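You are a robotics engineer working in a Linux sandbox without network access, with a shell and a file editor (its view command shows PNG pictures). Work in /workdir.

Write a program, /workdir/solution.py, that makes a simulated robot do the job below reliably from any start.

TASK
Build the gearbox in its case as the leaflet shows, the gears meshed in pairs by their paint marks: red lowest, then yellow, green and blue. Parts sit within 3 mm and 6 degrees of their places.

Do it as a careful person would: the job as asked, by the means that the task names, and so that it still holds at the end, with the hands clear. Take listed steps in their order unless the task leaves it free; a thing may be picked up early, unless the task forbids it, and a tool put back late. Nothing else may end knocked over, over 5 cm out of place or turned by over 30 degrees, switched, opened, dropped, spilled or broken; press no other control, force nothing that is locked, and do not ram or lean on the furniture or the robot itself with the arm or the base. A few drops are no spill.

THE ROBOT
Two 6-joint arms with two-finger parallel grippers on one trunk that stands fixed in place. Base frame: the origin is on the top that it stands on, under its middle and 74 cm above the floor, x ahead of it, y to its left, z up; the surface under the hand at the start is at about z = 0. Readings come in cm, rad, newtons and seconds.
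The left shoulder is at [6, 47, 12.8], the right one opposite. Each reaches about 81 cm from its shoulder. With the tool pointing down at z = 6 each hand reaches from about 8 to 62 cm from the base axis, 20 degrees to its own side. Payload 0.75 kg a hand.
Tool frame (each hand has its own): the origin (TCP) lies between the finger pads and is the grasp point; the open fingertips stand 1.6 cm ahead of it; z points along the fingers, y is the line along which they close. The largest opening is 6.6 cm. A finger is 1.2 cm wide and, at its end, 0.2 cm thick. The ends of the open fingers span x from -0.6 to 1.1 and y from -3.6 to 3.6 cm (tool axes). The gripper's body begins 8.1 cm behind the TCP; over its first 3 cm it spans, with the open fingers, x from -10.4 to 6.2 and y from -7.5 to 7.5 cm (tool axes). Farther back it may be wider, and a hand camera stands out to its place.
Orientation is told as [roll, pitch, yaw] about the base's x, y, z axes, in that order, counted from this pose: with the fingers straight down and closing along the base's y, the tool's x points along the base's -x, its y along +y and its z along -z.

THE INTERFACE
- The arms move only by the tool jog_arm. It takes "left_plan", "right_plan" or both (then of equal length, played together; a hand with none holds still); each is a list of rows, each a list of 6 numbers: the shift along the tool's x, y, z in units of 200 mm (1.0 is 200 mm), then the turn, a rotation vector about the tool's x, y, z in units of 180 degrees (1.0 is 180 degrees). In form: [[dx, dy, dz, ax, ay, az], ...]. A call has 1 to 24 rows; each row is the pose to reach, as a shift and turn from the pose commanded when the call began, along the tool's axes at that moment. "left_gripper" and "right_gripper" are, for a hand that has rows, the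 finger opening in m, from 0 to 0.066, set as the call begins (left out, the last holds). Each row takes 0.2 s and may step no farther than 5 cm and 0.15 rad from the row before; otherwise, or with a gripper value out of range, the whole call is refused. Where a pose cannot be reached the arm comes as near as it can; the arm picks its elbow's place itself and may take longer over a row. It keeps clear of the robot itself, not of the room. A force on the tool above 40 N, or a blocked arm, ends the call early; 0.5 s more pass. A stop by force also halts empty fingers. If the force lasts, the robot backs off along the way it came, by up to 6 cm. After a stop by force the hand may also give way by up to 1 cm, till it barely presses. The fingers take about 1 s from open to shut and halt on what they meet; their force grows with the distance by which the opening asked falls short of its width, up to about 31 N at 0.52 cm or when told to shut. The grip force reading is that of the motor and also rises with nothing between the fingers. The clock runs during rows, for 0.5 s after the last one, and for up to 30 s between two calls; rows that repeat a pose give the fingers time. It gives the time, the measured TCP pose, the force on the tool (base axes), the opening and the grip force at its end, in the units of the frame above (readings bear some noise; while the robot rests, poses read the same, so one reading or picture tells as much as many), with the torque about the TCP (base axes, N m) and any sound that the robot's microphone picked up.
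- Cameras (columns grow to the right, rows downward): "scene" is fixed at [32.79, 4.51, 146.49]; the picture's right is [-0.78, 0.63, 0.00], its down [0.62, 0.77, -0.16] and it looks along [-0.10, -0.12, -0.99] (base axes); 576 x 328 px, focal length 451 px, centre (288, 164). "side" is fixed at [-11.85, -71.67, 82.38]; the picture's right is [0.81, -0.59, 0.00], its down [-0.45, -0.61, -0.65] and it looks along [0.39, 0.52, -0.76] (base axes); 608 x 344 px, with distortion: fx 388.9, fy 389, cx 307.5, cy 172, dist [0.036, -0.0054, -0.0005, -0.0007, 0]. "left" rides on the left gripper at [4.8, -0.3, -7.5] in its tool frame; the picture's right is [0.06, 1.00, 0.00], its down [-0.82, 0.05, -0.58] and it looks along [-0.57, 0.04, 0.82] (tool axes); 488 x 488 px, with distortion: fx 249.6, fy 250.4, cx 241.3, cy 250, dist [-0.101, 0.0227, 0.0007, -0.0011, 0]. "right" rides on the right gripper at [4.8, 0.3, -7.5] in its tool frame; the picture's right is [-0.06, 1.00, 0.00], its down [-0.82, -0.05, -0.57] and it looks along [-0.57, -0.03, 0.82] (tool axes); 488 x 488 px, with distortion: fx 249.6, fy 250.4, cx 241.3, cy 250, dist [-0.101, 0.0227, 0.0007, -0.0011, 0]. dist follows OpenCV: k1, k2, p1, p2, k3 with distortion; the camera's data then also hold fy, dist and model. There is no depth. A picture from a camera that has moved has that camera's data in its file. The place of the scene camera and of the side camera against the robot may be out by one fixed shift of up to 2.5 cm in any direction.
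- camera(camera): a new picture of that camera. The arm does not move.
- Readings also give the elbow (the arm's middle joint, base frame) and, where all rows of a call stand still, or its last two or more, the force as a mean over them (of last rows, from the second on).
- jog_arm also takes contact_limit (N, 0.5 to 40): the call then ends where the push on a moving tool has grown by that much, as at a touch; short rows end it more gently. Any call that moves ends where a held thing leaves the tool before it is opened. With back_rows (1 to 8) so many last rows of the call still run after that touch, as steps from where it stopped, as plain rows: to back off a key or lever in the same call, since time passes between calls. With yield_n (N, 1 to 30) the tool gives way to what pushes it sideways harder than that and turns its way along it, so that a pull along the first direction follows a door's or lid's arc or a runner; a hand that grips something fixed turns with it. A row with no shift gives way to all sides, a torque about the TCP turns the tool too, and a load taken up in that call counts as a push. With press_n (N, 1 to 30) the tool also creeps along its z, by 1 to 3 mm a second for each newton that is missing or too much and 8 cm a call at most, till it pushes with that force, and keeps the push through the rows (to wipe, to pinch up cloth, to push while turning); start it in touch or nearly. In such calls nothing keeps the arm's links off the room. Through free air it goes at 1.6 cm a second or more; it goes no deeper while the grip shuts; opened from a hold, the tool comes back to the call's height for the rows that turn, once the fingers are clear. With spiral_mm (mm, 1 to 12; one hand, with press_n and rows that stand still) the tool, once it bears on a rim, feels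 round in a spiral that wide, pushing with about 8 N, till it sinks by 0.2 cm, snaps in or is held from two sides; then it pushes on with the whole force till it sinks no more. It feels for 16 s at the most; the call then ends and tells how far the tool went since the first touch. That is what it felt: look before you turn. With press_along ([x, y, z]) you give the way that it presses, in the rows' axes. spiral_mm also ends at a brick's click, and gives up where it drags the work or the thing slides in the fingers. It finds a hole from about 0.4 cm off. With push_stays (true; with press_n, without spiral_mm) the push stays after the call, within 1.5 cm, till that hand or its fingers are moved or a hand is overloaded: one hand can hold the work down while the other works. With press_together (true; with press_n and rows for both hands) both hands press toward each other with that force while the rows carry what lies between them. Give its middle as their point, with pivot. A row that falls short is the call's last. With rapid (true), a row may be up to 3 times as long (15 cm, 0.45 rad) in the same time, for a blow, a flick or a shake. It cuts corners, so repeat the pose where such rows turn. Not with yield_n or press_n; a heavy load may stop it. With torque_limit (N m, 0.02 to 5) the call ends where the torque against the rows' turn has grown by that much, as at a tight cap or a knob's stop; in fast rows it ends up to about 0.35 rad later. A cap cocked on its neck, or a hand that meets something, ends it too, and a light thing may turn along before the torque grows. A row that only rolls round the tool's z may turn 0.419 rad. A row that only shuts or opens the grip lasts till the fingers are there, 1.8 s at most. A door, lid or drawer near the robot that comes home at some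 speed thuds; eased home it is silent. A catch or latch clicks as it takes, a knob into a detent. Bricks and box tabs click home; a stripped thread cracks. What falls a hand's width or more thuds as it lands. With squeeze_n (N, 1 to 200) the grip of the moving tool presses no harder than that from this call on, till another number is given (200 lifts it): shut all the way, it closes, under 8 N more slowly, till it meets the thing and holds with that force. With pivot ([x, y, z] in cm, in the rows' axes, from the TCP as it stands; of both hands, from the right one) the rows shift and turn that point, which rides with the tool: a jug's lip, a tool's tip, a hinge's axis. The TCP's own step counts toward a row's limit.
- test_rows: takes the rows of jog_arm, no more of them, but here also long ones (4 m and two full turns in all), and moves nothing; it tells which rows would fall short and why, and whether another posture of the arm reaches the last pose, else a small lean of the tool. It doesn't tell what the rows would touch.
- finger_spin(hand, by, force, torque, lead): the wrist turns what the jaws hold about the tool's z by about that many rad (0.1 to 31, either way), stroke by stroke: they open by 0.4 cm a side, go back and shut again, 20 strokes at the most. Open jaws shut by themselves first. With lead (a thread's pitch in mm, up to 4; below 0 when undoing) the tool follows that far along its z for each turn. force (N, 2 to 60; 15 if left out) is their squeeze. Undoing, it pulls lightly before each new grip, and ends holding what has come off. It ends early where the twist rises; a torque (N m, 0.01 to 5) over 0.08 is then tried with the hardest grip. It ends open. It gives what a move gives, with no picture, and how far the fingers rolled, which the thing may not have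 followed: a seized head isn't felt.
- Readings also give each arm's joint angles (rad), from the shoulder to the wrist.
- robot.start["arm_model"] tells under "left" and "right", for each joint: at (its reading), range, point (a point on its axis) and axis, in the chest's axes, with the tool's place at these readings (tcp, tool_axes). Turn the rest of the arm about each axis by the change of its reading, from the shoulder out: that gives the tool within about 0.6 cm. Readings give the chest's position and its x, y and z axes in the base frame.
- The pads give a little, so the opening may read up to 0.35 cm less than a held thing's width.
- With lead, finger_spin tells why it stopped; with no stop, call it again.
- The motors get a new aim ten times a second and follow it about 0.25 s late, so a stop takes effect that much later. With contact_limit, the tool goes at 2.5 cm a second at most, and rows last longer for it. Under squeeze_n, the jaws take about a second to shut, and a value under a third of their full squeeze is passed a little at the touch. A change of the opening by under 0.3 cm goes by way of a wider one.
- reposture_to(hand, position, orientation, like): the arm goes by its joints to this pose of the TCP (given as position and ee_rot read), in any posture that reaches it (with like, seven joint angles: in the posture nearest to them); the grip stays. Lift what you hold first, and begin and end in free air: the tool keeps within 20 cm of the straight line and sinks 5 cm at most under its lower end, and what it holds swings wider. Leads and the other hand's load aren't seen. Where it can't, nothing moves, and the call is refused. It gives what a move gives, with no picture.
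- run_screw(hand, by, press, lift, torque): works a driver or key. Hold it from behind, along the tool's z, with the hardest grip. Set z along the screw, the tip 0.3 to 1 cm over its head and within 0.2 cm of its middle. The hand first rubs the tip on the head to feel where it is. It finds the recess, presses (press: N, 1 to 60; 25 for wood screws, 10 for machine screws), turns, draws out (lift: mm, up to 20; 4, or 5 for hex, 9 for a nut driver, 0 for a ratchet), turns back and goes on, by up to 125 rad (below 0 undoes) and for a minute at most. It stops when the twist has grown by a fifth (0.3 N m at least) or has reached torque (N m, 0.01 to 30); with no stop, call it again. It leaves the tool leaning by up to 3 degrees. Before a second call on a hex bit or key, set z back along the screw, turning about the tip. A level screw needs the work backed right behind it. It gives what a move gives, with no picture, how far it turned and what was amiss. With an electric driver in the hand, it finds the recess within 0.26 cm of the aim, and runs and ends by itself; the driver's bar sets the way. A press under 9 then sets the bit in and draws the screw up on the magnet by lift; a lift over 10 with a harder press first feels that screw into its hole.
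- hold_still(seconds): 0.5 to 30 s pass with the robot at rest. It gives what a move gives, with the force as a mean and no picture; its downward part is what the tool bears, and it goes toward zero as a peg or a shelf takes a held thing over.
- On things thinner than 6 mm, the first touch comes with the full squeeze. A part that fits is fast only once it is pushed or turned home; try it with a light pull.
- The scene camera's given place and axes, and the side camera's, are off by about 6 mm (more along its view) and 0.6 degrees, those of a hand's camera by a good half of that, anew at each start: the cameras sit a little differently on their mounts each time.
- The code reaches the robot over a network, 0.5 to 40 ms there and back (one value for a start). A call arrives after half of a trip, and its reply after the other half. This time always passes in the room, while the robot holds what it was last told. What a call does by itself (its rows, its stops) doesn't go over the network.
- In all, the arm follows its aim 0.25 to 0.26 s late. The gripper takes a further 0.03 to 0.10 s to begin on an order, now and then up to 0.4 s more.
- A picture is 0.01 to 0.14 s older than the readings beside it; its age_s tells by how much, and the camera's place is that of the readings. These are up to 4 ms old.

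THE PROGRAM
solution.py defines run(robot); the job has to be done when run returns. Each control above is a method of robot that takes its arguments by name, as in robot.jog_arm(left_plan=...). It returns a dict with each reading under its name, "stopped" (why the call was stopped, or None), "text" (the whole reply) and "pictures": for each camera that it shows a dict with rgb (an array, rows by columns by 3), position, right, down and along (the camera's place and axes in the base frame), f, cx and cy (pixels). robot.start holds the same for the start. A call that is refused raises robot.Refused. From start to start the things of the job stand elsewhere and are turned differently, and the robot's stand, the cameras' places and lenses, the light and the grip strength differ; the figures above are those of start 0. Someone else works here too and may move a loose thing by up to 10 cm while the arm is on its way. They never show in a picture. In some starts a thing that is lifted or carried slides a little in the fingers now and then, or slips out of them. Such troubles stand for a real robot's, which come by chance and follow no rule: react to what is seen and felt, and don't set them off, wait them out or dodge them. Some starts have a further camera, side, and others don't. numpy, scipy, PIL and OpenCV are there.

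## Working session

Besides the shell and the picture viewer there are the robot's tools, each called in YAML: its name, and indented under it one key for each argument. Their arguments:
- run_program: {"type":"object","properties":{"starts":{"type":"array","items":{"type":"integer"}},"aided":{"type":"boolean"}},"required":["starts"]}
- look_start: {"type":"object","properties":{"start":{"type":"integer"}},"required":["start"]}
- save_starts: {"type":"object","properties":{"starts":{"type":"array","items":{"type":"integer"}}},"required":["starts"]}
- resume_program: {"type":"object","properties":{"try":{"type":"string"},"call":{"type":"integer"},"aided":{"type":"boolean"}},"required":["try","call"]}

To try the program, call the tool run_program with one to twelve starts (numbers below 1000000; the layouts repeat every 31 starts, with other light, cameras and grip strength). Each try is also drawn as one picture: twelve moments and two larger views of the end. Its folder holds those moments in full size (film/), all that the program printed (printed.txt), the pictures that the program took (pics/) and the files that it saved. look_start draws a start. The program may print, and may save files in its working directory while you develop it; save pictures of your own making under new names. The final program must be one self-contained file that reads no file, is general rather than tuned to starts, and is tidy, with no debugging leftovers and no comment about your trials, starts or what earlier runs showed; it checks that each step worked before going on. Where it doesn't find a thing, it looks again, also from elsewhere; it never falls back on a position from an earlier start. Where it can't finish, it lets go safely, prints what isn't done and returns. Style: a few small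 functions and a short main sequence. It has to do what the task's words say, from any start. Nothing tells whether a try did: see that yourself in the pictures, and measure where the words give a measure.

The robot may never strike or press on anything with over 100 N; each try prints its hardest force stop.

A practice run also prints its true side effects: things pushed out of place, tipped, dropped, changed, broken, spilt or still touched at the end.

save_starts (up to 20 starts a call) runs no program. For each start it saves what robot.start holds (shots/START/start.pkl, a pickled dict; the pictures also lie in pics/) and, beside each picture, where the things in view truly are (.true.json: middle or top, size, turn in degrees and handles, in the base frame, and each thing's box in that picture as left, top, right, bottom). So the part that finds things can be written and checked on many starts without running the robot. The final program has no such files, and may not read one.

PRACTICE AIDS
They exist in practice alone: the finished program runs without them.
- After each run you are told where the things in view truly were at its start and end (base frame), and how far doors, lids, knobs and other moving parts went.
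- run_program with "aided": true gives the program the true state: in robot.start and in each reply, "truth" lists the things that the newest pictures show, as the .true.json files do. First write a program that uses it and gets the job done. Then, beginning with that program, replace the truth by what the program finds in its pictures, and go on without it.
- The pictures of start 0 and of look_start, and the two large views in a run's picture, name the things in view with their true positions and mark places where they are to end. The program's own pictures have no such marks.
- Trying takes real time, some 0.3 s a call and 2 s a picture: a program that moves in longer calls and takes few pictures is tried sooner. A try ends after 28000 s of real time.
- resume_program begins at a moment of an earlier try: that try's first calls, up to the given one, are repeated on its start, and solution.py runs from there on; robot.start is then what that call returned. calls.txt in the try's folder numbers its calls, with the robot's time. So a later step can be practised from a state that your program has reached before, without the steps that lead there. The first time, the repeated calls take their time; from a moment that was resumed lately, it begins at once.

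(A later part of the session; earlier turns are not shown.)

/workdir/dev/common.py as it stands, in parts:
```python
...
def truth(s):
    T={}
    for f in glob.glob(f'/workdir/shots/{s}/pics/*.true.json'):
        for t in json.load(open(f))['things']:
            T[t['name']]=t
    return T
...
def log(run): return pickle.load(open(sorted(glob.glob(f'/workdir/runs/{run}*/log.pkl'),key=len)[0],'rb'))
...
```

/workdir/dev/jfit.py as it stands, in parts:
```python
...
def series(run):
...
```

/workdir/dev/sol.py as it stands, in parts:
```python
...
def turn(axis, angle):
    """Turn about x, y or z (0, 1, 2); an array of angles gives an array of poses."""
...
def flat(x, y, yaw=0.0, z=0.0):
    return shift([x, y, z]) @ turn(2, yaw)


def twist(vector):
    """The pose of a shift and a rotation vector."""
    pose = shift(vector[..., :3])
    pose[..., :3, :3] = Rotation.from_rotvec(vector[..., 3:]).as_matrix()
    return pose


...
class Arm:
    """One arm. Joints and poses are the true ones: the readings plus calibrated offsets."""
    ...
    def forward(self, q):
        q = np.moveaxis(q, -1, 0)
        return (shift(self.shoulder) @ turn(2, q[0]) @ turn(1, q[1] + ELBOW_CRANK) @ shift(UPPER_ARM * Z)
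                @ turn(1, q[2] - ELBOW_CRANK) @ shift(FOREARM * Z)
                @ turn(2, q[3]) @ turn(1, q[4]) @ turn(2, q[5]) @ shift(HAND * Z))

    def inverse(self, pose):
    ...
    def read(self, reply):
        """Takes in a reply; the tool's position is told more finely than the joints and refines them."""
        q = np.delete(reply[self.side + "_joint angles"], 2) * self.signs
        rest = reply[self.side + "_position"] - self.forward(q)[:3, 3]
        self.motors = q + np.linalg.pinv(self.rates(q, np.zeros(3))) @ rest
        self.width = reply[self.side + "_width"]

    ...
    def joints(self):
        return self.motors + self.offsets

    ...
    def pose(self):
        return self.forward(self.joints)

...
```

```bash
cd /workdir/runs; for s in 31 32 34 38 39 45; do echo == $s; cat 015_start$s/out.txt | cut -c1-140 | grep -v "see fit" | head -44; done
```

```text
== 31
[37 65s] case [ 31.97 -10.16]
[97 126s] leaflet 0.52
[97 126s] stock; off: []
[97 126s] ===== small ball bearing T[20.1, 4.8, 0.6] tilt 0 z[0.0, 1.1]
[97 126s] plan right lean -0.0 roll 0.1 cost 0.1 home
      see hover 0.95 [-0.22 -0.  ]
[104 159s]   approach 2 [-0.02  0.08  0.  ] T[20.1, 4.8, 0.6] tilt 0 z[0.0, 1.1]
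[105 160s]   closed 3.36 T[20.0, 4.8, 0.6] tilt 0 z[0.0, 1.1]
      see closed 0.89 [-0.13  0.06]
      see closed 0.88 [ 0.04  0.02 -0.06 -0.03]
[112 169s]   approach 2 [ 0.04  0.07 -0.  ] T[32.1, -7.8, 5.5] tilt 0 z[4.9, 6.1]
[115 174s]   sink .j above seat 0.38 T[32.0, -7.8, 5.0] tilt 1 z[4.4, 5.6]
[118 176s] DONE sbb T[32.0, -7.8, 4.7] tilt 0 z[4.1, 5.2]
[118 176s] ===== large ball bearing T[20.3, -54.0, 0.6] tilt 0 z[0.0, 1.1]
[118 176s] plan right lean 0.2 roll -0.6 cost 0.4 home
      see hover 0.97 [0.   0.16]
[125 186s]   approach 1 [-0.12  0.04 -0.03] T[17.9, -49.1, 0.6] tilt 0 z[0.0, 1.1]
[126 188s]   closed 0.0 T[17.9, -49.1, 0.6] tilt 0 z[0.0, 1.1]
The large ball bearing: it is not in the fingers.
[186 244s] stock; off: []
[186 244s] plan right lean 0.5 roll -0.5 cost 1.9 home
The large ball bearing: the right arm was stopped (out of reach).
[247 327s] stock; off: []
[247 327s] plan right lean 0.5 roll -0.5 cost 2.0 home
      see hover 0.97 [-0.12  0.27]
The large ball bearing: the right arm was stopped (out of reach).
== 32
[39 70s] case [36.32  5.16]
[99 129s] leaflet 0.56
[99 129s] stock; off: []
[99 129s] ===== small ball bearing T[30.7, 28.1, 0.6] tilt 0 z[0.0, 1.1]
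[99 129s] plan left lean -0.0 roll -0.0 cost 0.1 home
      see hover 0.96 [-0.1  -0.04]
[106 163s]   approach 1 [-0.   -0.05  0.08] T[30.7, 28.1, 0.6] tilt 0 z[0.0, 1.1]
[107 164s]   closed 3.39 T[30.7, 28.1, 0.6] tilt 0 z[0.0, 1.1]
      see closed 0.93 [ 0.02 -0.04]
      see closed 0.94 [ 0.04  0.01 -0.07 -0.01]
[115 174s]   approach 3 [-0.05 -0.05  0.04] T[37.0, 7.3, 5.6] tilt 0 z[5.0, 6.1]
[117 176s]   sink . above seat 0.06 T[37.0, 7.2, 4.7] tilt 0 z[4.1, 5.3]
[120 178s] DONE sbb T[37.0, 7.2, 4.7] tilt 0 z[4.1, 5.2]
[120 178s] ===== large ball bearing T[54.3, -35.4, 0.6] tilt 0 z[0.0, 1.1]
[120 178s] plan right lean -0.2 roll -0.4 cost 0.3 home
      see hover 0.95 [-0.13 -0.16]
[130 193s]   approach 4 [-0.12  0.12 -0.17] T[54.3, -35.4, 0.6] tilt 0 z[0.0, 1.1]
[131 194s]   closed 3.87 T[54.2, -35.1, 0.6] tilt 0 z[0.0, 1.1]
      see closed 0.85 [-0.05  0.2 ]
      see closed 0.85 [-0.01  0.    0.02 -0.02]
[141 210s]   approach 4 [-0.17  0.1  -0.03] T[36.7, 2.9, 5.6] tilt 0 z[5.0, 6.1]
[144 215s]   sink .j above seat 0.55 T[36.9, 3.3, 5.3] tilt 2 z[4.7, 5.9]
[151 222s]   approach 4 [-0.14 -0.05 -0.1 ] T[37.1, 2.7, 5.5] tilt 0 z[4.9, 6.1]
[154 228s]   sink .j above seat 0.52 T[37.2, 3.1, 5.2] tilt 2 z[4.6, 5.8]
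[159 232s]   approach 2 [0.02 0.04 0.14] T[37.1, 3.1, 5.7] tilt 0 z[5.2, 6.3]
[162 238s]   sink .j above seat 0.52 T[37.2, 3.4, 5.2] tilt 2 z[4.6, 5.9]
[167 242s]   approach 2 [0.03 0.03 0.01] T[36.8, 3.1, 5.6] tilt 1 z[5.0, 6.2]
[170 248s]   sink .j above seat 0.55 T[36.8, 3.4, 5.3] tilt 2 z[4.6, 5.9]
[177 255s]   approach 4 [ 0.05 -0.1   0.1 ] T[36.7, 2.7, 5.7] tilt 0 z[5.1, 6.3]
[180 261s]   sink .j above seat 0.56 T[36.9, 3.2, 5.3] tilt 1 z[4.7, 5.9]
[185 265s]   approach 2 [ 0.03 -0.03  0.04] T[36.8, 2.5, 5.6] tilt 0 z[5.1, 6.2]
[188 271s]   sink .j above seat 0.56 T[36.7, 3.0, 5.3] tilt 1 z[4.7, 5.9]
[195 278s]   approach 4 [-0.    0.17  0.19] T[37.0, 2.7, 5.8] tilt 0 z[5.2, 6.3]
[198 284s]   sink .j above seat 0.53 T[37.1, 3.0, 5.2] tilt 1 z[4.7, 5.8]
The large ball bearing: it does not go home.
[204 295s]   sink . above seat 0.14 T[23.4, -19.2, 0.6] tilt 0 z[0.0, 1.1]
[266 354s] stock; off: []
[266 354s] plan right lean -0.2 roll -0.4 cost 0.3 home
      see hover 0.96 [0.09 0.01]
[273 388s]   approach 2 [ 0.02 -0.05  0.01] T[23.4, -19.2, 0.6] tilt 0 z[0.0, 1.1]
[274 389s]   closed 3.84 T[23.3, -19.0, 0.6] tilt 0 z[0.0, 1.1]
      see closed 0.89 [-0.09  0.09]
      see closed 0.89 [-0.03 -0.01  0.06 -0.02]
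[280 397s]   approach 1 [-0.07  0.    0.05] T[36.9, 2.9, 5.6] tilt 0 z[5.0, 6.1]
== 34
[41 72s] case [42.44  9.86]
[101 130s] leaflet 0.51
[101 130s] stock; off: [('bp', None)]
[101 130s] ===== small ball bearing T[25.3, 11.9, 0.6] tilt 0 z[0.0, 1.1]
[101 130s] plan left lean -0.0 roll -0.1 cost 0.1 home
      see hover 0.97 [-0.04 -0.03]
[109 165s]   approach 2 [ 0.01 -0.02  0.08] T[25.3, 11.9, 0.6] tilt 0 z[0.0, 1.1]
[110 166s]   closed 3.4 T[25.4, 11.9, 0.6] tilt 0 z[0.0, 1.1]
      see closed 0.94 [-0.01 -0.02]
      see closed 0.94 [-0.02  0.01  0.04 -0.04]
The small ball bearing: the left arm was stopped (stopped in row 8 (left hand): the held thing left the tool; the commanded pose is now the 
[172 226s] stock; off: []
[172 226s] plan left lean -0.0 roll -0.2 cost 0.1 home
      see hover 0.97 [-0.06 -0.04]
[179 262s]   approach 1 [0.02 0.09 0.05] T[25.3, 12.2, 0.6] tilt 0 z[0.0, 1.1]
[180 263s]   closed 3.37 T[25.4, 12.3, 0.6] tilt 0 z[0.0, 1.1]
      see closed 0.93 [0.08 0.04]
      see closed 0.92 [-0.09  0.    0.16 -0.14]
The small ball bearing: the left arm was stopped (stopped in row 4 (left hand): the held thing left the tool; the commanded pose is now the 
[242 321s] stock; off: [('sbb', None)]
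The small ball bearing: it is nowhere to be seen.
== 38
[38 68s] case [36.72  4.64]
[98 127s] leaflet 0.49
[98 127s] stock; off: []
[98 127s] ===== small ball bearing T[17.7, 11.6, 0.6] tilt 0 z[0.0, 1.1]
[98 127s] plan left lean -0.0 roll -0.6 cost 0.1 home
      see hover 0.96 [-0.03  0.22]
[105 163s]   approach 1 [0.04 0.05 0.08] T[17.7, 11.6, 0.6] tilt 0 z[0.0, 1.1]
[106 164s]   closed 3.35 T[17.7, 11.7, 0.6] tilt 0 z[0.0, 1.1]
      see closed 0.91 [0.12 0.07]
      see closed 0.92 [ 0.03  0.   -0.06 -0.01]
[115 175s]   approach 4 [-0.09 -0.12  0.01] T[36.8, 7.0, 5.6] tilt 0 z[5.0, 6.1]
[117 177s]   sink . above seat 0.15 T[37.0, 7.2, 4.9] tilt 4 z[4.2, 5.6]
[120 179s] DONE sbb T[37.0, 7.2, 4.7] tilt 0 z[4.1, 5.2]
[120 179s] ===== large ball bearing T[56.3, -28.3, 0.6] tilt 0 z[0.0, 1.1]
[120 179s] plan right lean -0.2 roll -0.4 cost 0.3 home
      see hover 0.95 [0.22 0.18]
[127 191s]   approach 1 [ 0.01 -0.01  0.03] T[56.3, -28.3, 0.6] tilt 0 z[0.0, 1.1]
[128 192s]   closed 3.86 T[56.3, -28.3, 0.6] tilt 0 z[0.0, 1.1]
      see closed 0.85 [0.03 0.05]
      see closed 0.87 [-0.23 -0.02  0.41 -0.04]
[136 204s]   approach 2 [-0.03  0.06  0.07] T[37.0, 3.0, 5.4] tilt 1 z[4.8, 5.9]
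[139 209s]   sink .j above seat 0.43 T[37.0, 2.9, 5.0] tilt 11 z[4.0, 6.0]
[146 217s]   approach 4 [0.3  0.31 0.31] T[37.5, 2.9, 5.8] tilt 2 z[5.2, 6.4]
[149 222s]   sink .j above seat 0.86 T[37.2, 3.0, 5.2] tilt 2 z[4.6, 5.8]
[155 228s]   approach 3 [-0.02  0.01  0.06] T[37.1, 3.0, 5.9] tilt 1 z[5.3, 6.5]
[158 234s]   sink .j above seat 0.79 T[37.1, 3.2, 5.6] tilt 4 z[4.8, 6.3]
[164 239s]   approach 3 [0.02 0.07 0.05] T[36.8, 2.9, 5.6] tilt 3 z[4.9, 6.3]
[167 245s]   sink .j above seat 0.86 T[36.7, 3.0, 5.3] tilt 5 z[4.6, 6.1]
[174 252s]   approach 4 [0.07 0.06 0.09] T[36.7, 2.7, 5.6] tilt 2 z[5.0, 6.3]
[177 258s]   sink .j above seat 0.78 T[36.6, 2.9, 5.5] tilt 1 z[4.9, 6.1]
[184 265s]   approach 4 [0.   0.01 0.04] T[36.8, 2.4, 5.6] tilt 1 z[5.0, 6.2]
[187 270s]   sink .j above seat 0.53 T[36.6, 2.3, 5.4] tilt 1 z[4.8, 6.0]
[194 277s]   approach 4 [0.02 0.06 0.05] T[37.1, 2.4, 5.6] tilt 1 z[5.0, 6.3]
[197 283s]   sink .j above seat 0.16 T[37.0, 2.8, 4.9] tilt 0 z[4.3, 5.5]
[200 285s] DONE lbb T[37.0, 2.8, 4.7] tilt 0 z[4.1, 5.2]
[200 285s] ===== output shaft T[51.0, -18.2, 6.4] tilt 0 z[0.4, 12.4]
[200 285s] plan right lean -0.3 roll -0.1 cost 0.3 home
      see hover 0.8 [0.08 0.15]
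[206 292s]   approach 1 [-0.01  0.13  0.  ] T[51.0, -18.2, 6.4] tilt 0 z[0.4, 12.4]
[207 293s]   closed 1.62 T[50.9, -18.1, 6.4] tilt 1 z[0.4, 12.4]
      see closed 0.0 [-0.39  0.1 ]
      see closed 0.0 [ 0.21 -0.02  0.7  -0.04]
The output shaft: it is not to be seen in the fingers.
[213 300s]   sink .. above seat 0.27 T[33.7, -21.4, 6.0] tilt 1 z[0.0, 12.0]
== 39
[39 69s] case [41.67 -0.52]
[99 127s] leaflet 0.49
[99 127s] stock; off: []
[99 127s] ===== small ball bearing T[21.4, 43.8, 0.6] tilt 0 z[0.0, 1.1]
[99 127s] plan left lean 0.3 roll -2.1 cost 0.5 home
      see hover 0.96 [0.07 0.08]
[109 164s]   approach 4 [0.01 0.2  0.03] T[21.4, 43.8, 0.6] tilt 0 z[0.0, 1.1]
[110 166s]   closed 3.34 T[21.4, 44.0, 0.6] tilt 0 z[0.0, 1.1]
      see closed 0.94 [0.01 0.15]
      see closed 0.94 [-0.02  0.01  0.05 -0.05]
[119 178s]   approach 4 [ 0.05 -0.01  0.31] T[42.0, 2.2, 5.7] tilt 0 z[5.2, 6.3]
[124 191s]   sink .jjj above seat 0.23 T[42.0, 2.2, 4.9] tilt 1 z[4.3, 5.5]
[127 193s] DONE sbb T[42.0, 2.2, 4.7] tilt 0 z[4.1, 5.2]
[127 193s] ===== large ball bearing T[48.5, -47.3, 0.6] tilt 0 z[0.0, 1.1]
[127 193s] plan right lean -0.1 roll -0.5 cost 0.2 home
      see hover 0.94 [ 0.14 -0.07]
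[135 205s]   approach 2 [-0.07  0.04 -0.04] T[48.5, -47.3, 0.6] tilt 0 z[0.0, 1.1]
[136 206s]   closed 3.85 T[48.4, -47.2, 0.6] tilt 0 z[0.0, 1.1]
      see closed 0.85 [-0.07  0.07]
      see closed 0.88 [-0.17 -0.01  0.31 -0.02]
[146 221s]   approach 4 [-0.32  0.12  0.19] T[41.6, -1.8, 5.5] tilt 0 z[4.9, 6.0]
[149 227s]   sink .j above seat 0.78 T[41.9, -1.5, 5.5] tilt 2 z[4.9, 6.1]
[155 232s]   approach 3 [ 0.   -0.02 -0.1 ] T[42.2, -2.0, 5.2] tilt 1 z[4.7, 5.8]
[158 238s]   sink .j above seat 0.70 T[42.3, -1.5, 5.2] tilt 3 z[4.5, 5.9]
[165 245s]   approach 4 [ 0.07 -0.11 -0.16] T[42.1, -1.8, 5.2] tilt 2 z[4.6, 5.8]
[168 250s]   sink .j above seat 0.52 T[42.1, -1.8, 5.1] tilt 13 z[4.0, 6.2]
The large ball bearing: the right arm was stopped (out of reach).
[175 261s]   sink . above seat -0.06 T[22.4, -20.4, 0.6] tilt 2 z[0.0, 1.3]
[237 319s] stock; off: []
[237 319s] plan right lean -0.1 roll -0.5 cost 0.3 home
      see hover 0.97 [0.12 0.  ]
[245 353s]   approach 3 [0.02 0.05 0.  ] T[22.4, -20.4, 0.6] tilt 0 z[0.0, 1.1]
[246 354s]   closed 3.87 T[22.3, -20.3, 0.6] tilt 0 z[0.0, 1.1]
      see closed 0.89 [-0.08 -0.05]
      see closed 0.91 [-0.13 -0.    0.23 -0.03]
[255 366s]   approach 4 [ 0.08  0.12 -0.18] T[42.0, -1.9, 5.2] tilt 0 z[4.7, 5.8]
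[258 371s]   sink .j above seat 0.37 T[42.0, -2.0, 5.0] tilt 12 z[4.0, 6.1]
[261 374s]   closed 3.87 T[42.0, -2.0, 5.1] tilt 12 z[4.0, 6.2]
      see closed 0.69 [-0.    0.03]
      see closed 0.9 [-0.    0.01  0.05 -0.24]
[269 381s]   approach 4 [-1.21 -1.3  -0.42] T[40.4, -3.9, 5.3] tilt 0 z[4.7, 5.8]
[272 387s]   sink .j above seat -0.21 T[40.1, -3.2, 5.3] tilt 1 z[4.7, 5.9]
[275 389s]   closed 3.87 T[39.9, -3.2, 5.3] tilt 1 z[4.7, 5.8]
      see closed 0.55 [0.09 0.48]
== 45
[39 67s] case [37.47 -9.82]
[99 130s] leaflet 0.52
[99 130s] stock; off: []
[99 130s] ===== small ball bearing T[57.9, 25.5, 0.6] tilt 0 z[0.0, 1.1]
[99 130s] plan left lean -0.4 roll -0.2 cost 0.6 home
      see hover 0.96 [-0.04  0.01]
[106 165s]   approach 1 [-0.1  -0.03  0.01] T[57.9, 25.5, 0.6] tilt 0 z[0.0, 1.1]
[107 166s]   closed 3.38 T[58.0, 25.6, 0.6] tilt 0 z[0.0, 1.1]
      see closed 0.84 [0.04 0.02]
      see closed 0.85 [ 0.04  0.01 -0.09 -0.  ]
[117 181s]   approach 4 [-0.1  -0.04 -0.09] T[36.9, -7.8, 5.4] tilt 0 z[4.9, 6.0]
[120 187s]   sink .j above seat 0.28 T[37.0, -7.8, 5.0] tilt 4 z[4.2, 5.7]
[123 189s] DONE sbb T[37.0, -7.8, 4.7] tilt 0 z[4.1, 5.2]
[123 189s] ===== large ball bearing T[26.8, -56.1, 0.6] tilt 0 z[0.0, 1.1]
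[123 189s] plan right lean -0.0 roll -0.6 cost 0.2 home
      see hover 0.95 [0.04 0.01]
[131 202s]   approach 2 [ 0.05  0.01 -0.04] T[26.8, -56.1, 0.6] tilt 0 z[0.0, 1.1]
[132 203s]   closed 3.89 T[26.8, -56.0, 0.6] tilt 0 z[0.0, 1.1]
      see closed 0.79 [-0.01  0.05]
      see closed 0.81 [ 0.1   0.01 -0.22  0.01]
[140 214s]   approach 2 [-0.06  0.02  0.14] T[36.9, -12.2, 5.8] tilt 0 z[5.2, 6.3]
[143 220s]   sink .j above seat 0.34 T[37.1, -12.1, 5.1] tilt 2 z[4.5, 5.8]
[146 222s] DONE lbb T[37.0, -12.2, 4.7] tilt 0 z[4.1, 5.2]
[146 222s] ===== output shaft T[50.7, -32.2, 6.4] tilt 0 z[0.4, 12.4]
[146 222s] plan right lean -0.0 roll -0.0 cost 0.0 home
      see hover 0.81 [-0.08 -0.01]
[152 229s]   approach 1 [ 0.01 -0.11  0.08] T[50.7, -32.2, 6.4] tilt 0 z[0.4, 12.4]
[153 230s]   closed 1.62 T[50.7, -32.2, 6.4] tilt 0 z[0.4, 12.4]
      see closed 0.0 [-0.39 -0.28]
      see closed 0.0 [-0.    0.03  0.87 -0.  ]
The output shaft: it is not to be seen in the fingers.
[160 242s]   sink .. above seat 0.20 T[14.5, -16.5, 6.0] tilt 1 z[0.0, 12.0]
[222 302s] stock; off: [('os', array([ 50.81, -32.18,   0.4 ]))]
[222 302s] plan right lean -0.0 roll -0.0 cost 0.0 home
      see hover 0.52 [-0.07 -0.08]
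[228 333s]   approach 1 [-0.03 -0.06  0.12] T[14.4, -16.6, 6.0] tilt 0 z[0.0, 12.0]
[229 334s]   closed 0.0 T[14.4, -16.6, 6.0] tilt 0 z[0.0, 12.0]
The output shaft: it is not in the fingers.
[289 391s] stock; off: [('os', array([ 50.91, -31.91,   0.4 ]))]
[289 391s] plan right lean -0.0 roll 0.1 cost 0.0 home
      see hover 0.6 [-0.11 -0.23]
[298 424s]   approach 4 [-0.02 -0.06 -0.  ] T[14.4, -16.6, 6.0] tilt 0 z[0.0, 12.0]
[299 426s]   closed 0.0 T[14.4, -16.6, 6.0] tilt 0 z[0.0, 12.0]
The output shaft: it is not in the fingers.
```

```bash
cd /workdir/dev; cat > det.py <<'E'
"""det.py RUN a b: held part relative to its home per call (radial, tangential, z), joint lag, force, truth."""
from common import *; import sys, sol as S
class R: pass
L=log(sys.argv[1]); a,b=int(sys.argv[2]),int(sys.argv[3]); r=R(); r.start=L[0]['r']; arms={s:S.Arm(r,s) for s in ('left','right')}
P={p.name:p for p in S.PARTS}; st=None; T={}
for i,l in enumerate(L[:b+1]):
    for t in l['r'].get('truth',[]): T[t['name']]=t
    if 'state' in l: st=l['state']
    if 'begin' in l: part=P[l['begin']]
    if l['call']=='camera' and i>=a: print(i,'camera',l.get('tag'))
    if l['call']!='jog_arm': continue
    kw=dict(l['kw']); s='left' if 'left_plan' in kw else 'right'; p=np.array(kw.pop(s+'_plan')); A=arms[s]; r=l['r']; A.read(r)
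    stopped=r['stopped'] or 'out of reach' in r['text']
    aim=A.inverse(A.forward(A.aim)@S.twist(p[-1]*S.ROW_UNITS)); A.aim=A.motors if stopped else aim
    if i<a: continue
    k=st['arms'][s=='right']; A.offsets=k['offsets']; held=k['held'] if k['held'] is not None else np.eye(4)
    home=st['case']@S.flat(*part.axis,z=part.seat); Rr=S.turn(2,A.joints[0])[:3,:3]
    t=T.get(part.name)
    print(i,len(p),'rel',np.round(((A.pose@held)[:3,3]-home[:3,3])@Rr,2),'aim',np.round(((A.forward(aim+A.offsets)@held)[:3,3]-home[:3,3])@Rr,2),'lag',np.round((aim-A.motors)*1000).astype(int),'F',np.round(r[s+'_wrist_force']@Rr).astype(int),t['centre'],t['tilt'],kw or '',[x[:230] for x in r['text'].split('\n') if not x.startswith(('left_','right_','chest','clock','left joints','right joints','stops so','done','moved'))] if stopped else '', A.motors if stopped or i==a else '')
E
python3 det.py 015_start32 133 162; python3 det.py 015_start39 164 170;  python3 det.py 015_start31 187 189; python3 det.py 015_start31 249 252;  python3 det.py 015_start34 109 113; python3 det.py 015_start34 179 183; cat jfit.py | head -40
```

```text
133 4 rel [  8.47 -41.04  -1.17] aim [  9.09 -41.21   0.4 ] lag [  4 -23 -15 -21   4  15] F [ 1  0 -6] [54.0, -35.2, 3.5] 1   [ 0.209  0.449  1.566  0.093  0.935 -0.316]
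134 24 rel [-0.59 -7.42  8.58] aim [-0.4  -7.47  8.55] lag [  0  -2   6  -1 -14  -5] F [-13   0  -3] [42.1, -2.3, 13.3] 0   
135 7 rel [ 0.08 -0.32  3.68] aim [ 0.16 -0.28  3.82] lag [-1 -2  0  6 -3 -3] F [6 0 2] [37.0, 2.8, 8.4] 1   
136 camera fit
137 2 rel [ 0.14 -0.02  2.48] aim [ 0.09 -0.25  1.91] lag [ -5   2  15   3 -15  -6] F [-3  1  1] [37.0, 2.9, 7.2] 1   
138 4 rel [ 0.02 -0.32  0.84] aim [-0.08  0.06  0.31] lag [  4   0  18   8 -17  -4] F [0 0 2] [37.2, 2.6, 5.6] 0   
139 4 rel [-0.11 -0.11  0.55] aim [-0.1   0.38  0.33] lag [ 8  3  1  2 -4 -3] F [-3  0  1] [37.0, 2.7, 5.3] 1   
140 4 rel [ 0.05 -0.12  1.19] aim [0.01 0.49 0.66] lag [ 10   2  14   0 -17   3] F [1 0 2] [37.1, 2.8, 5.9] 0   
141 4 rel [-0.01  0.2   0.84] aim [-0.04  0.61  0.34] lag [  5   2  14   6 -16  -2] F [2 0 3] [36.7, 2.9, 5.6] 0   
142 4 rel [0.2  0.26 0.52] aim [-0.04  0.61 -0.86] lag [  5   9  28   3 -28   1] F [ 2 -1 12] [36.8, 3.1, 5.3] 1   
143 16 rel [0.41 0.28 0.55] aim [-0.04  0.61 -0.89] lag [ 5 19  9  2  2 -8] F [-3 -1  6] [36.9, 3.3, 5.3] 2   
144 1 rel [0.43 0.29 0.55] aim [0.54 0.49 0.73] lag [  3  -8  11   1 -16   3] F [8 0 2] [36.9, 3.3, 5.3] 2   
145 1 rel [0.39 0.31 1.4 ] aim [0.69 0.47 2.64] lag [  3 -23   6   0 -14   3] F [-1  0 -3] [36.9, 3.3, 6.1] 1   
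146 camera fit
147 1 rel [0.13 0.23 1.92] aim [ 0.36 -0.11  1.96] lag [ -7   5 -11   4   0  -8] F [-12   1  -2] [36.8, 3.0, 6.6] 1   
148 4 rel [ 0.09 -0.68  0.73] aim [ 0.23 -0.3   0.59] lag [  5   2   2   3 -11  -2] F [-11   0  -1] [37.5, 2.5, 5.4] 1   
149 4 rel [ 0.46 -0.23  1.43] aim [0.31 0.13 0.73] lag [  4   2  20   7 -17  -5] F [1 0 2] [37.4, 3.0, 6.2] 1   
150 4 rel [ 0.16 -0.33  0.75] aim [0.01 0.1  0.17] lag [  7   1  17   1 -14  -1] F [1 0 2] [37.3, 2.7, 5.5] 1   
151 4 rel [ 0.05 -0.16  0.77] aim [0.02 0.18 0.3 ] lag [  4   0  16   5 -18  -6] F [2 0 2] [37.1, 2.7, 5.5] 0   
152 4 rel [ 0.27 -0.13  0.52] aim [ 0.02  0.18 -0.88] lag [  4  13  21   4 -20  -6] F [ 4  0 12] [37.2, 2.9, 5.2] 1   
153 16 rel [ 0.38 -0.07  0.52] aim [ 0.02  0.18 -0.86] lag [ 3 22  1  4  6  0] F [-8  0  6] [37.2, 3.1, 5.2] 1   
154 1 rel [ 0.4  -0.06  0.53] aim [0.51 0.07 0.73] lag [ 2 -4  3  2 -7 -3] F [11 -1  4] [37.2, 3.1, 5.2] 2   
155 1 rel [ 0.16 -0.1   0.78] aim [0.66 0.   2.67] lag [  1 -23 -16   2   3   3] F [ 2  0 -4] [37.1, 2.8, 5.5] 1   
156 camera fit
157 1 rel [0.31 0.08 2.64] aim [0.65 0.25 2.61] lag [  1  15 -26   4   8   8] F [-13   0  -2] [37.0, 3.1, 7.4] 1   
158 4 rel [ 0.49 -0.04  1.03] aim [0.47 0.37 0.51] lag [ 6 10 -1  3 -2 -3] F [2 0 2] [37.2, 3.2, 5.7] 0   
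159 4 rel [0.34 0.02 1.01] aim [0.28 0.42 0.36] lag [  4   3  16   7 -18 -10] F [2 0 2] [37.1, 3.1, 5.7] 0   
160 4 rel [0.51 0.05 0.51] aim [ 0.28  0.42 -0.84] lag [  5  13  19   5 -18  -8] F [ 5 -1 13] [37.1, 3.2, 5.3] 1   
161 16 rel [0.67 0.07 0.52] aim [ 0.28  0.42 -1.05] lag [ 4 23  7  6  0 -6] F [-9 -1  8] [37.2, 3.4, 5.2] 2   
162 1 rel [0.7  0.09 0.53] aim [0.76 0.26 0.55] lag [  2  -6  12   3 -15  -4] F [8 0 5] [37.2, 3.4, 5.2] 2   
164 4 rel [0.39 0.08 0.73] aim [0.15 0.41 0.39] lag [  5  -5  20   2 -11  -4] F [-2 -1  3] [42.1, -1.6, 5.2] 2   [ 0.853  0.805  0.847  0.15   1.387 -0.515]
165 4 rel [ 0.24 -0.08  0.71] aim [0.04 0.37 0.53] lag [  7 -15  34   2 -24  -7] F [10  1  9] [42.1, -1.8, 5.2] 2   
166 4 rel [ 0.21 -0.02  0.54] aim [ 0.04  0.37 -0.58] lag [  6   5  27   2 -26  -2] F [ 4 -2 13] [42.1, -1.8, 5.1] 11   
167 16 rel [0.3  0.   0.52] aim [ 0.04  0.37 -0.55] lag [  4  15   7   7  -3 -11] F [-7  0  6] [42.1, -1.8, 5.1] 13   
168 1 rel [ 0.3  -0.01  0.55] aim [0.24 0.25 1.  ] lag [  4 -21  24   1 -18   1] F [12 -1  4] [42.1, -1.8, 5.1] 13   
169 1 rel [0.09 0.03 1.26] aim [0.37 0.26 2.92] lag [  4 -26  -6   1   1   3] F [ 0  0 -4] [42.0, -1.9, 5.8] 13   
170 camera fit
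187 23 rel [ -7.09 -38.38   1.34] aim [ -7.67 -38.85   1.19] lag [-18 -10  18 -12  -3   5] F [ 4  1 -1] [17.9, -49.1, 0.6] 0  ["right hand out of reach, approached as far as the arm can: row 22 (row 22: the arm would meet the robot's body; short by 0.4 cm and 0.017 rad)"] [-0.188 -0.229  2.471  0.047  1.384  0.012]
188 1 rel [-4.35 56.76 19.99] aim [-4.25 56.7  20.44] lag [-19   2 -17  21  12 -17] F [ 0 -1  0] [17.9, -49.1, 0.6] 0 {'left_gripper': 0.066}  
189 8 rel [ -3.4  -32.27  17.76] aim [ -3.02 -31.99  18.35] lag [ 12  -3 -17  -1  -3   1] F [-1 -2 -5] [17.9, -49.1, 0.6] 0   
249 1 rel [ -6.06 -38.75   1.46] aim [ -5.91 -38.78   1.52] lag [ 2  6 -7 -3  3  1] F [4 1 0] [17.9, -49.1, 0.6] 0 {'right_gripper': 0.052000000000000005}  [-0.211 -0.253  2.477  0.051  1.375  0.012]
250 camera hover
251 2 rel [ -6.15 -38.78   1.25] aim [ -6.63 -38.93  -0.58] lag [ 30  83  21 -23 -53  22] F [ 1 -1  3] [17.9, -49.1, 0.6] 0  ["right hand out of reach, approached as far as the arm can: row 1 (row 1: the arm would meet the robot's body; short by 0.8 cm and 0.035 rad)"] [-0.21  -0.244  2.48   0.048  1.368  0.014]
109 4 rel [ -7.79 -14.58  -1.97] aim [ -8.19 -14.57  -2.45] lag [ 1  6  9 -2 -1  7] F [1 0 3] [25.3, 11.9, 0.6] 0   [-1.035  0.342  1.827 -0.045  1.002 -0.014]
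110 1 rel [ -7.82 -14.57  -2.01] aim [ -8.19 -14.57  -2.45] lag [ 1  6  9 -3 -1  3] F [0 0 4] [25.4, 11.9, 0.6] 0 {'left_gripper': 0.0}  
111 camera closed
112 4 rel [ -8.37 -14.51  -1.09] aim [ -8.   -14.59  -0.11] lag [  1 -21  -4  -5   0   3] F [-1  1 -5] [25.3, 12.2, 3.6] 1   
113 15 rel [-4.82 -8.96  3.57] aim [-0.03 -0.11  3.38] lag [ 181  186 -300  -10  101  -32] F [10 -1 -1] [25.3, 12.2, 0.6] 0  ['stopped in row 8 (left hand): the held thing left the tool; the commanded pose is now the measured one'] [-0.921  0.376  1.49  -0.042  1.318 -0.03 ]
179 4 rel [ -8.4  -14.43  -4.09] aim [ -8.55 -14.17  -5.27] lag [ 5 35 -9  3  1 -3] F [ 2 -1  3] [25.3, 12.2, 0.6] 0   [-1.031  0.335  1.84  -0.044  0.998 -0.175]
180 1 rel [ -8.39 -14.4   -4.17] aim [ -8.54 -14.17  -5.27] lag [ 5 33 -8  2  2 -5] F [ 0 -1  6] [25.4, 12.3, 0.6] 0 {'left_gripper': 0.0}  
181 camera closed
182 4 rel [ -8.74 -14.46  -1.06] aim [ -7.95 -14.24  -0.79] lag [  5   9 -24   2   1  -5] F [-1  0 -6] [25.2, 12.5, 3.4] 1   
183 15 rel [ -8.45 -14.45   1.71] aim [0.24 0.27 2.43] lag [ 293  349 -590    2  245  -63] F [1 0 3] [24.7, 12.6, 1.8] 90  ['stopped in row 4 (left hand): the held thing left the tool; the commanded pose is now the measured one'] [-1.03   0.243  1.761 -0.042  1.175 -0.175]
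from common import *; import sol as S, sys
class R: pass
def series(run):
    L=log(run); r=R(); r.start=L[0]['r']; arms={s:S.Arm(r,s) for s in ('left','right')}; out={s:[] for s in arms}
    T={s:a.forward(a.motors) for s,a in arms.items()}
    for i,l in enumerate(L):
        if l['call'] not in('jog_arm','hold_still'): continue
        for s,a in arms.items():
            a.read(l['r']); moved=s+'_plan' in l['kw']
            if moved:
                T[s]=T[s]@S.twist(np.array(l['kw'][s+'_plan'][-1])*S.ROW_UNITS)
                if l['r']['stopped'] or 'out of reach' in l['r']['text'] or 'press_n' in l['kw']: return out
            q=a.motors; P=a.forward(np.vstack([q,q+1e-5*np.eye(6)]))
            Jv=(P[1:,:3,3]-P[0,:3,3]).T/1e-5/100; Jw=(P[0,:3,:3]@S.between(P[0],P[1:])[:,3:].T)/1e-5
            tau=Jv.T@l['r'][s+'_wrist_force']+Jw.T@l['r'][s+'_torque']
            out[s].append(dict(i=i,t=l['r']['clock'],moved=moved,q=q,aim=a.inverse(T[s]),tau=tau,F=np.array(l['r'][s+'_wrist_force']),p=P[0,:3,3]))
    return out
if __name__=='__main__':
    for run in ('007_start21','007_start3','007_start24'):
        o=series(run)
        for s in o:
            d=[x for x in o[s] if x['moved']]
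            e=np.array([x['q']-x['aim'] for x in d]); tau=np.array([x['tau'] for x in d])
            print(run,s,'kp',np.array([np.polyfit(e[:,j],tau[:,j],1)[0] for j in range(6)]),'corr',np.array([np.corrcoef(e[:,j],tau[:,j])[0,1] for j in range(6)]))
            print('   tau pct',np.percentile(tau,[10,90],axis=0).ravel(), '\n   e pct',1000*np.percentile(e,[10,90],axis=0).ravel())
    o=series('007_start21')
    np.set_printoptions(precision=1)
    d=[x for x in o['left'] if 72<=x['i']<=105]
    for a,b in zip(d,d[1:]): print(b['i'],b['t'],b['moved'],'daim',(b['aim']-a['aim'])*1000,'dq',(b['q']-a['q'])*1000,'e',(b['aim']-b['q'])*1000)
```

```bash
cd /workdir/dev; cat > jf2.py <<'E'
from jfit import *
o=series(sys.argv[1]); s=sys.argv[2]
np.set_printoptions(precision=1)
d=[x for x in o[s] if int(sys.argv[3])<=x['i']<=int(sys.argv[4])]
I=lambda v:np.round(v*1000).astype(int)
for a,b in zip(d,d[1:]): print(b['i'],b['t'],int(b['moved']),'daim',I(b['aim']-a['aim']),'dq',I(b['q']-a['q']),'e',I(b['aim']-b['q']),'tau',np.round(b['tau'],2).tolist())
E
python3 jf2.py 015_start32 right 128 162; python3 - <<'E'
from jfit import *
np.set_printoptions(precision=2)
for run in ('015_start31','015_start32','015_start34','015_start38','015_start39','015_start45'):
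    o=series(run)
    for s in o:
        d=[x for x in o[s] if x['moved']]
        e=np.array([x['q']-x['aim'] for x in d]); tau=np.array([x['tau'] for x in d])
        print(run,s,'kp',np.array([np.polyfit(e[:,j],tau[:,j],1)[0] for j in range(6)]).round(),'corr',np.array([np.corrcoef(e[:,j],tau[:,j])[0,1] for j in range(6)]),'e',np.round(1000*np.percentile(e,[10,90],axis=0)).astype(int).T.tolist())
E
```

```text
129 191.5 1 daim [ 3  1  1  0 -5  0] dq [ 4  4 -5  0 -2 -2] e [  7   3   7 -17 -10  10] tau [-0.7, -1.01, -0.66, -0.18, -0.06, 0.05]
130 192.8 1 daim [-1 -3  6  0 -3  2] dq [  2  -5  16   0 -14   5] e [  4   5  -2 -17   1   7] tau [-0.39, -0.64, -0.44, -0.06, -0.01, 0.09]
131 193.9 1 daim [0 0 0 0 0 0] dq [ 0  2  1  3  0 -7] e [  4   2  -3 -20   1  14] tau [-0.25, -2.43, -2.14, -0.03, -0.61, 0.03]
133 195.3 1 daim [  0 -69 -50  -9  98   8] dq [  0 -43 -38  -8  95   7] e [  4 -23 -15 -21   4  15] tau [-0.06, 2.59, 1.4, -0.05, -0.03, -0.02]
134 200.7 1 daim [ 653  248 -702   10  465  -53] dq [ 657  226 -722   -9  483  -33] e [  0  -2   6  -1 -14  -5] tau [-0.04, 1.45, 3.2, -0.13, 2.47, 0.04]
135 202.7 1 daim [122  67  38   5 -99 -23] dq [ 123   67   43   -2 -109  -25] e [-1 -2  0  6 -3 -3] tau [-0.02, -0.97, -1.78, 0.08, -1.23, 0.1]
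137 203.8 1 daim [-10  10  46  21 -51 -16] dq [ -7   5  32  24 -39 -13] e [ -5   2  15   3 -15  -6] tau [0.41, -0.28, 0.39, 0.13, 0.49, 0.06]
138 205.2 1 daim [  6  10  34  -2 -37  -5] dq [ -3  12  31  -7 -35  -7] e [  4   0  18   8 -17  -4] tau [-0.09, -0.8, -0.51, -0.04, -0.06, 0.06]
139 206.7 1 daim [ 4 -2  3  5 -2  2] dq [  0  -5  20  10 -16   0] e [ 8  3  1  2 -4 -3] tau [0.26, -0.75, 0.1, 0.12, 0.39, 0.03]
140 208.2 1 daim [  4   3 -16  -6  13   2] dq [  1   4 -29  -5  26  -4] e [ 10   2  14   0 -17   3] tau [-0.24, -1.2, -0.81, -0.02, -0.14, 0.09]
141 209.5 1 daim [  3  -1  13  -1 -13   6] dq [  8  -1  13  -6 -13  11] e [  5   2  14   6 -16  -2] tau [-0.35, -1.63, -1.3, -0.05, -0.4, 0.06]
142 210.9 1 daim [  0   9  23   1 -33  -3] dq [  0   2   9   4 -21  -6] e [  5   9  28   3 -28   1] tau [-0.49, -6.85, -4.15, 0.19, -0.44, 0.03]
143 214.6 1 daim [ 0  0  0  0 -1  0] dq [  1 -10  20   0 -30   9] e [ 5 19  9  2  2 -8] tau [-0.5, -3.5, -1.42, 0.09, 0.29, 0.16]
144 215.3 1 daim [ -2 -26   0   0 -16   9] dq [ 0  1 -2  2  1 -2] e [  3  -8  11   1 -16   3] tau [-0.32, -1.38, -2.39, -0.06, -1.48, -0.05]
145 216.1 1 daim [  0 -16 -33  -2  38   4] dq [  0  -1 -28  -2  36   4] e [  3 -23   6   0 -14   3] tau [0.15, 1.53, 1.05, -0.03, 0.25, -0.06]
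147 217.0 1 daim [-13  28 -34   7  47 -18] dq [ -3  -1 -18   3  33  -7] e [ -7   5 -11   4   0  -8] tau [0.75, 1.56, 3.26, 0.07, 2.32, 0.09]
148 218.3 1 daim [ -3  16  14  -1 -16  -7] dq [-16  20   1   0  -5 -14] e [  5   2   2   3 -11  -2] tau [0.26, 1.05, 2.83, -0.07, 2.14, 0.02]
149 219.6 1 daim [ 8 -4  3 -1 -7  7] dq [  9  -4 -15  -5   0  10] e [  4   2  20   7 -17  -5] tau [-0.25, -1.25, -0.91, -0.09, -0.22, -0.0]
150 220.9 1 daim [-2  0 18  4 -7 -3] dq [ -5   0  21   9 -10  -8] e [  7   1  17   1 -14  -1] tau [-0.09, -0.95, -0.72, 0.02, -0.18, 0.1]
151 222.3 1 daim [ 3 -1 -3 -6  3  5] dq [ 6  0 -2 -9  7 10] e [  4   0  16   5 -18  -6] tau [-0.07, -1.08, -1.0, -0.01, -0.39, 0.03]
152 223.6 1 daim [  0   9  23   1 -32  -3] dq [  0  -4  17   2 -29  -3] e [  4  13  21   4 -20  -6] tau [-0.27, -6.79, -4.51, 0.05, -0.93, 0.11]
153 227.3 1 daim [0 0 0 0 0 0] dq [  1 -10  20   0 -26  -6] e [ 3 22  1  4  6  0] tau [0.25, -3.06, -0.15, -0.12, 1.18, -0.01]
154 228.1 1 daim [ -1 -31  10  -2 -22  -3] dq [ 0 -4  8  0 -9  0] e [ 2 -4  3  2 -7 -3] tau [-0.47, -3.15, -3.91, -0.11, -2.09, -0.02]
155 228.8 1 daim [  0 -21 -24  -4  28   6] dq [ 1 -3 -5 -4 18  0] e [  1 -23 -16   2   3   3] tau [-0.2, 2.25, 0.86, -0.12, -0.29, -0.07]
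157 229.7 1 daim [  0  39 -74  10  73  11] dq [  0   1 -65   7  68   6] e [  1  15 -26   4   8   8] tau [0.34, 1.66, 3.56, -0.12, 2.62, -0.08]
158 231.0 1 daim [  3  25  21  -3 -24  -3] dq [ -1  30  -3  -1 -14   8] e [ 6 10 -1  3 -2 -3] tau [0.03, -1.18, -1.01, 0.0, -0.35, 0.04]
159 232.4 1 daim [ 1 -5 14 -1 -6 -5] dq [ 3  1 -3 -6  9  2] e [  4   3  16   7 -18 -10] tau [0.13, -0.89, -0.83, 0.07, -0.32, 0.05]
160 233.7 1 daim [  0   9  24   1 -33  -3] dq [  0  -2  22   4 -32  -5] e [  5  13  19   5 -18  -8] tau [-0.49, -7.32, -4.96, 0.23, -1.02, 0.02]
161 237.4 1 daim [ 0  2  4  0 -5 -1] dq [  1  -7  15  -2 -23  -2] e [ 4 23  7  6  0 -6] tau [-0.62, -4.2, -0.65, -0.33, 1.3, 0.05]
162 238.1 1 daim [ -2 -28   4  -2 -15   0] dq [ 0  0 -1  2 -1 -3] e [  2  -6  12   3 -15  -4] tau [-0.06, -3.1, -3.37, 0.05, -1.67, 0.12]
015_start31 left kp [ -2. -24. 123.   4.  22.   3.] corr [-0.09 -0.34  0.53  0.3   0.08  0.38] e [[-6, 20], [-14, 12], [5, 25], [-24, 6], [-12, 0], [-6, 22]]
015_start31 right kp [  6.  54. 102.   1.  42.   4.] corr [0.16 0.41 0.57 0.07 0.21 0.51] e [[-9, 5], [-5, 20], [-13, 12], [-14, 16], [-3, 9], [-12, 8]]
015_start32 left kp [ 4. 21. 91.  1. 47.  3.] corr [0.13 0.19 0.43 0.07 0.19 0.47] e [[-7, 14], [-10, 16], [-9, 15], [-17, 6], [-6, 7], [-8, 15]]
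015_start32 right kp [ 12.  60. 102.   3. -63.   5.] corr [ 0.2   0.38  0.58  0.17 -0.33  0.56] e [[-10, 2], [-15, 23], [-20, 12], [-7, 17], [-3, 17], [-12, 8]]
015_start34 left kp [ 10.   6. 130.   4.  14.   4.] corr [0.18 0.06 0.6  0.24 0.04 0.46] e [[-4, 10], [-6, 17], [-13, 14], [-15, 7], [-4, 7], [-6, 11]]
015_start34 right kp [ -8. -21. 143.  10.  33.   5.] corr [-0.15 -0.32  0.51  0.53  0.1   0.44] e [[-12, 4], [-11, 20], [-6, 16], [-6, 20], [-6, 7], [-12, 7]]
015_start38 left kp [  3.  22. 102.   1.  50.   3.] corr [0.1  0.18 0.47 0.09 0.19 0.37] e [[-7, 13], [-10, 14], [-9, 15], [-17, 9], [-4, 6], [-8, 14]]
015_start38 right kp [ 12.  -1.  40.   4. -49.   5.] corr [ 0.2  -0.01  0.4   0.23 -0.3   0.51] e [[-8, 4], [-6, 46], [-52, 6], [-9, 15], [-3, 30], [-9, 6]]
015_start39 left kp [-2. 50. 99.  6.  6.  2.] corr [-0.04  0.27  0.55  0.26  0.04  0.29] e [[-9, 11], [-12, 16], [-16, 14], [-16, 7], [-6, 11], [-8, 13]]
015_start39 right kp [ 18.  52. 102.   4. -39.   5.] corr [ 0.26  0.25  0.62  0.28 -0.24  0.63] e [[-9, 4], [-10, 20], [-24, 14], [-7, 21], [-7, 15], [-11, 7]]
015_start45 left kp [  3.  17. 108.   1. -16.   1.] corr [ 0.08  0.12  0.59  0.11 -0.07  0.19] e [[-9, 20], [-18, 8], [-7, 22], [-21, 10], [-8, 6], [-5, 19]]
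015_start45 right kp [ 6. 41. 92.  3. 19.  5.] corr [0.2  0.33 0.54 0.22 0.1  0.47] e [[-5, 12], [-6, 22], [-16, 13], [-17, 11], [-8, 10], [-6, 12]]
```

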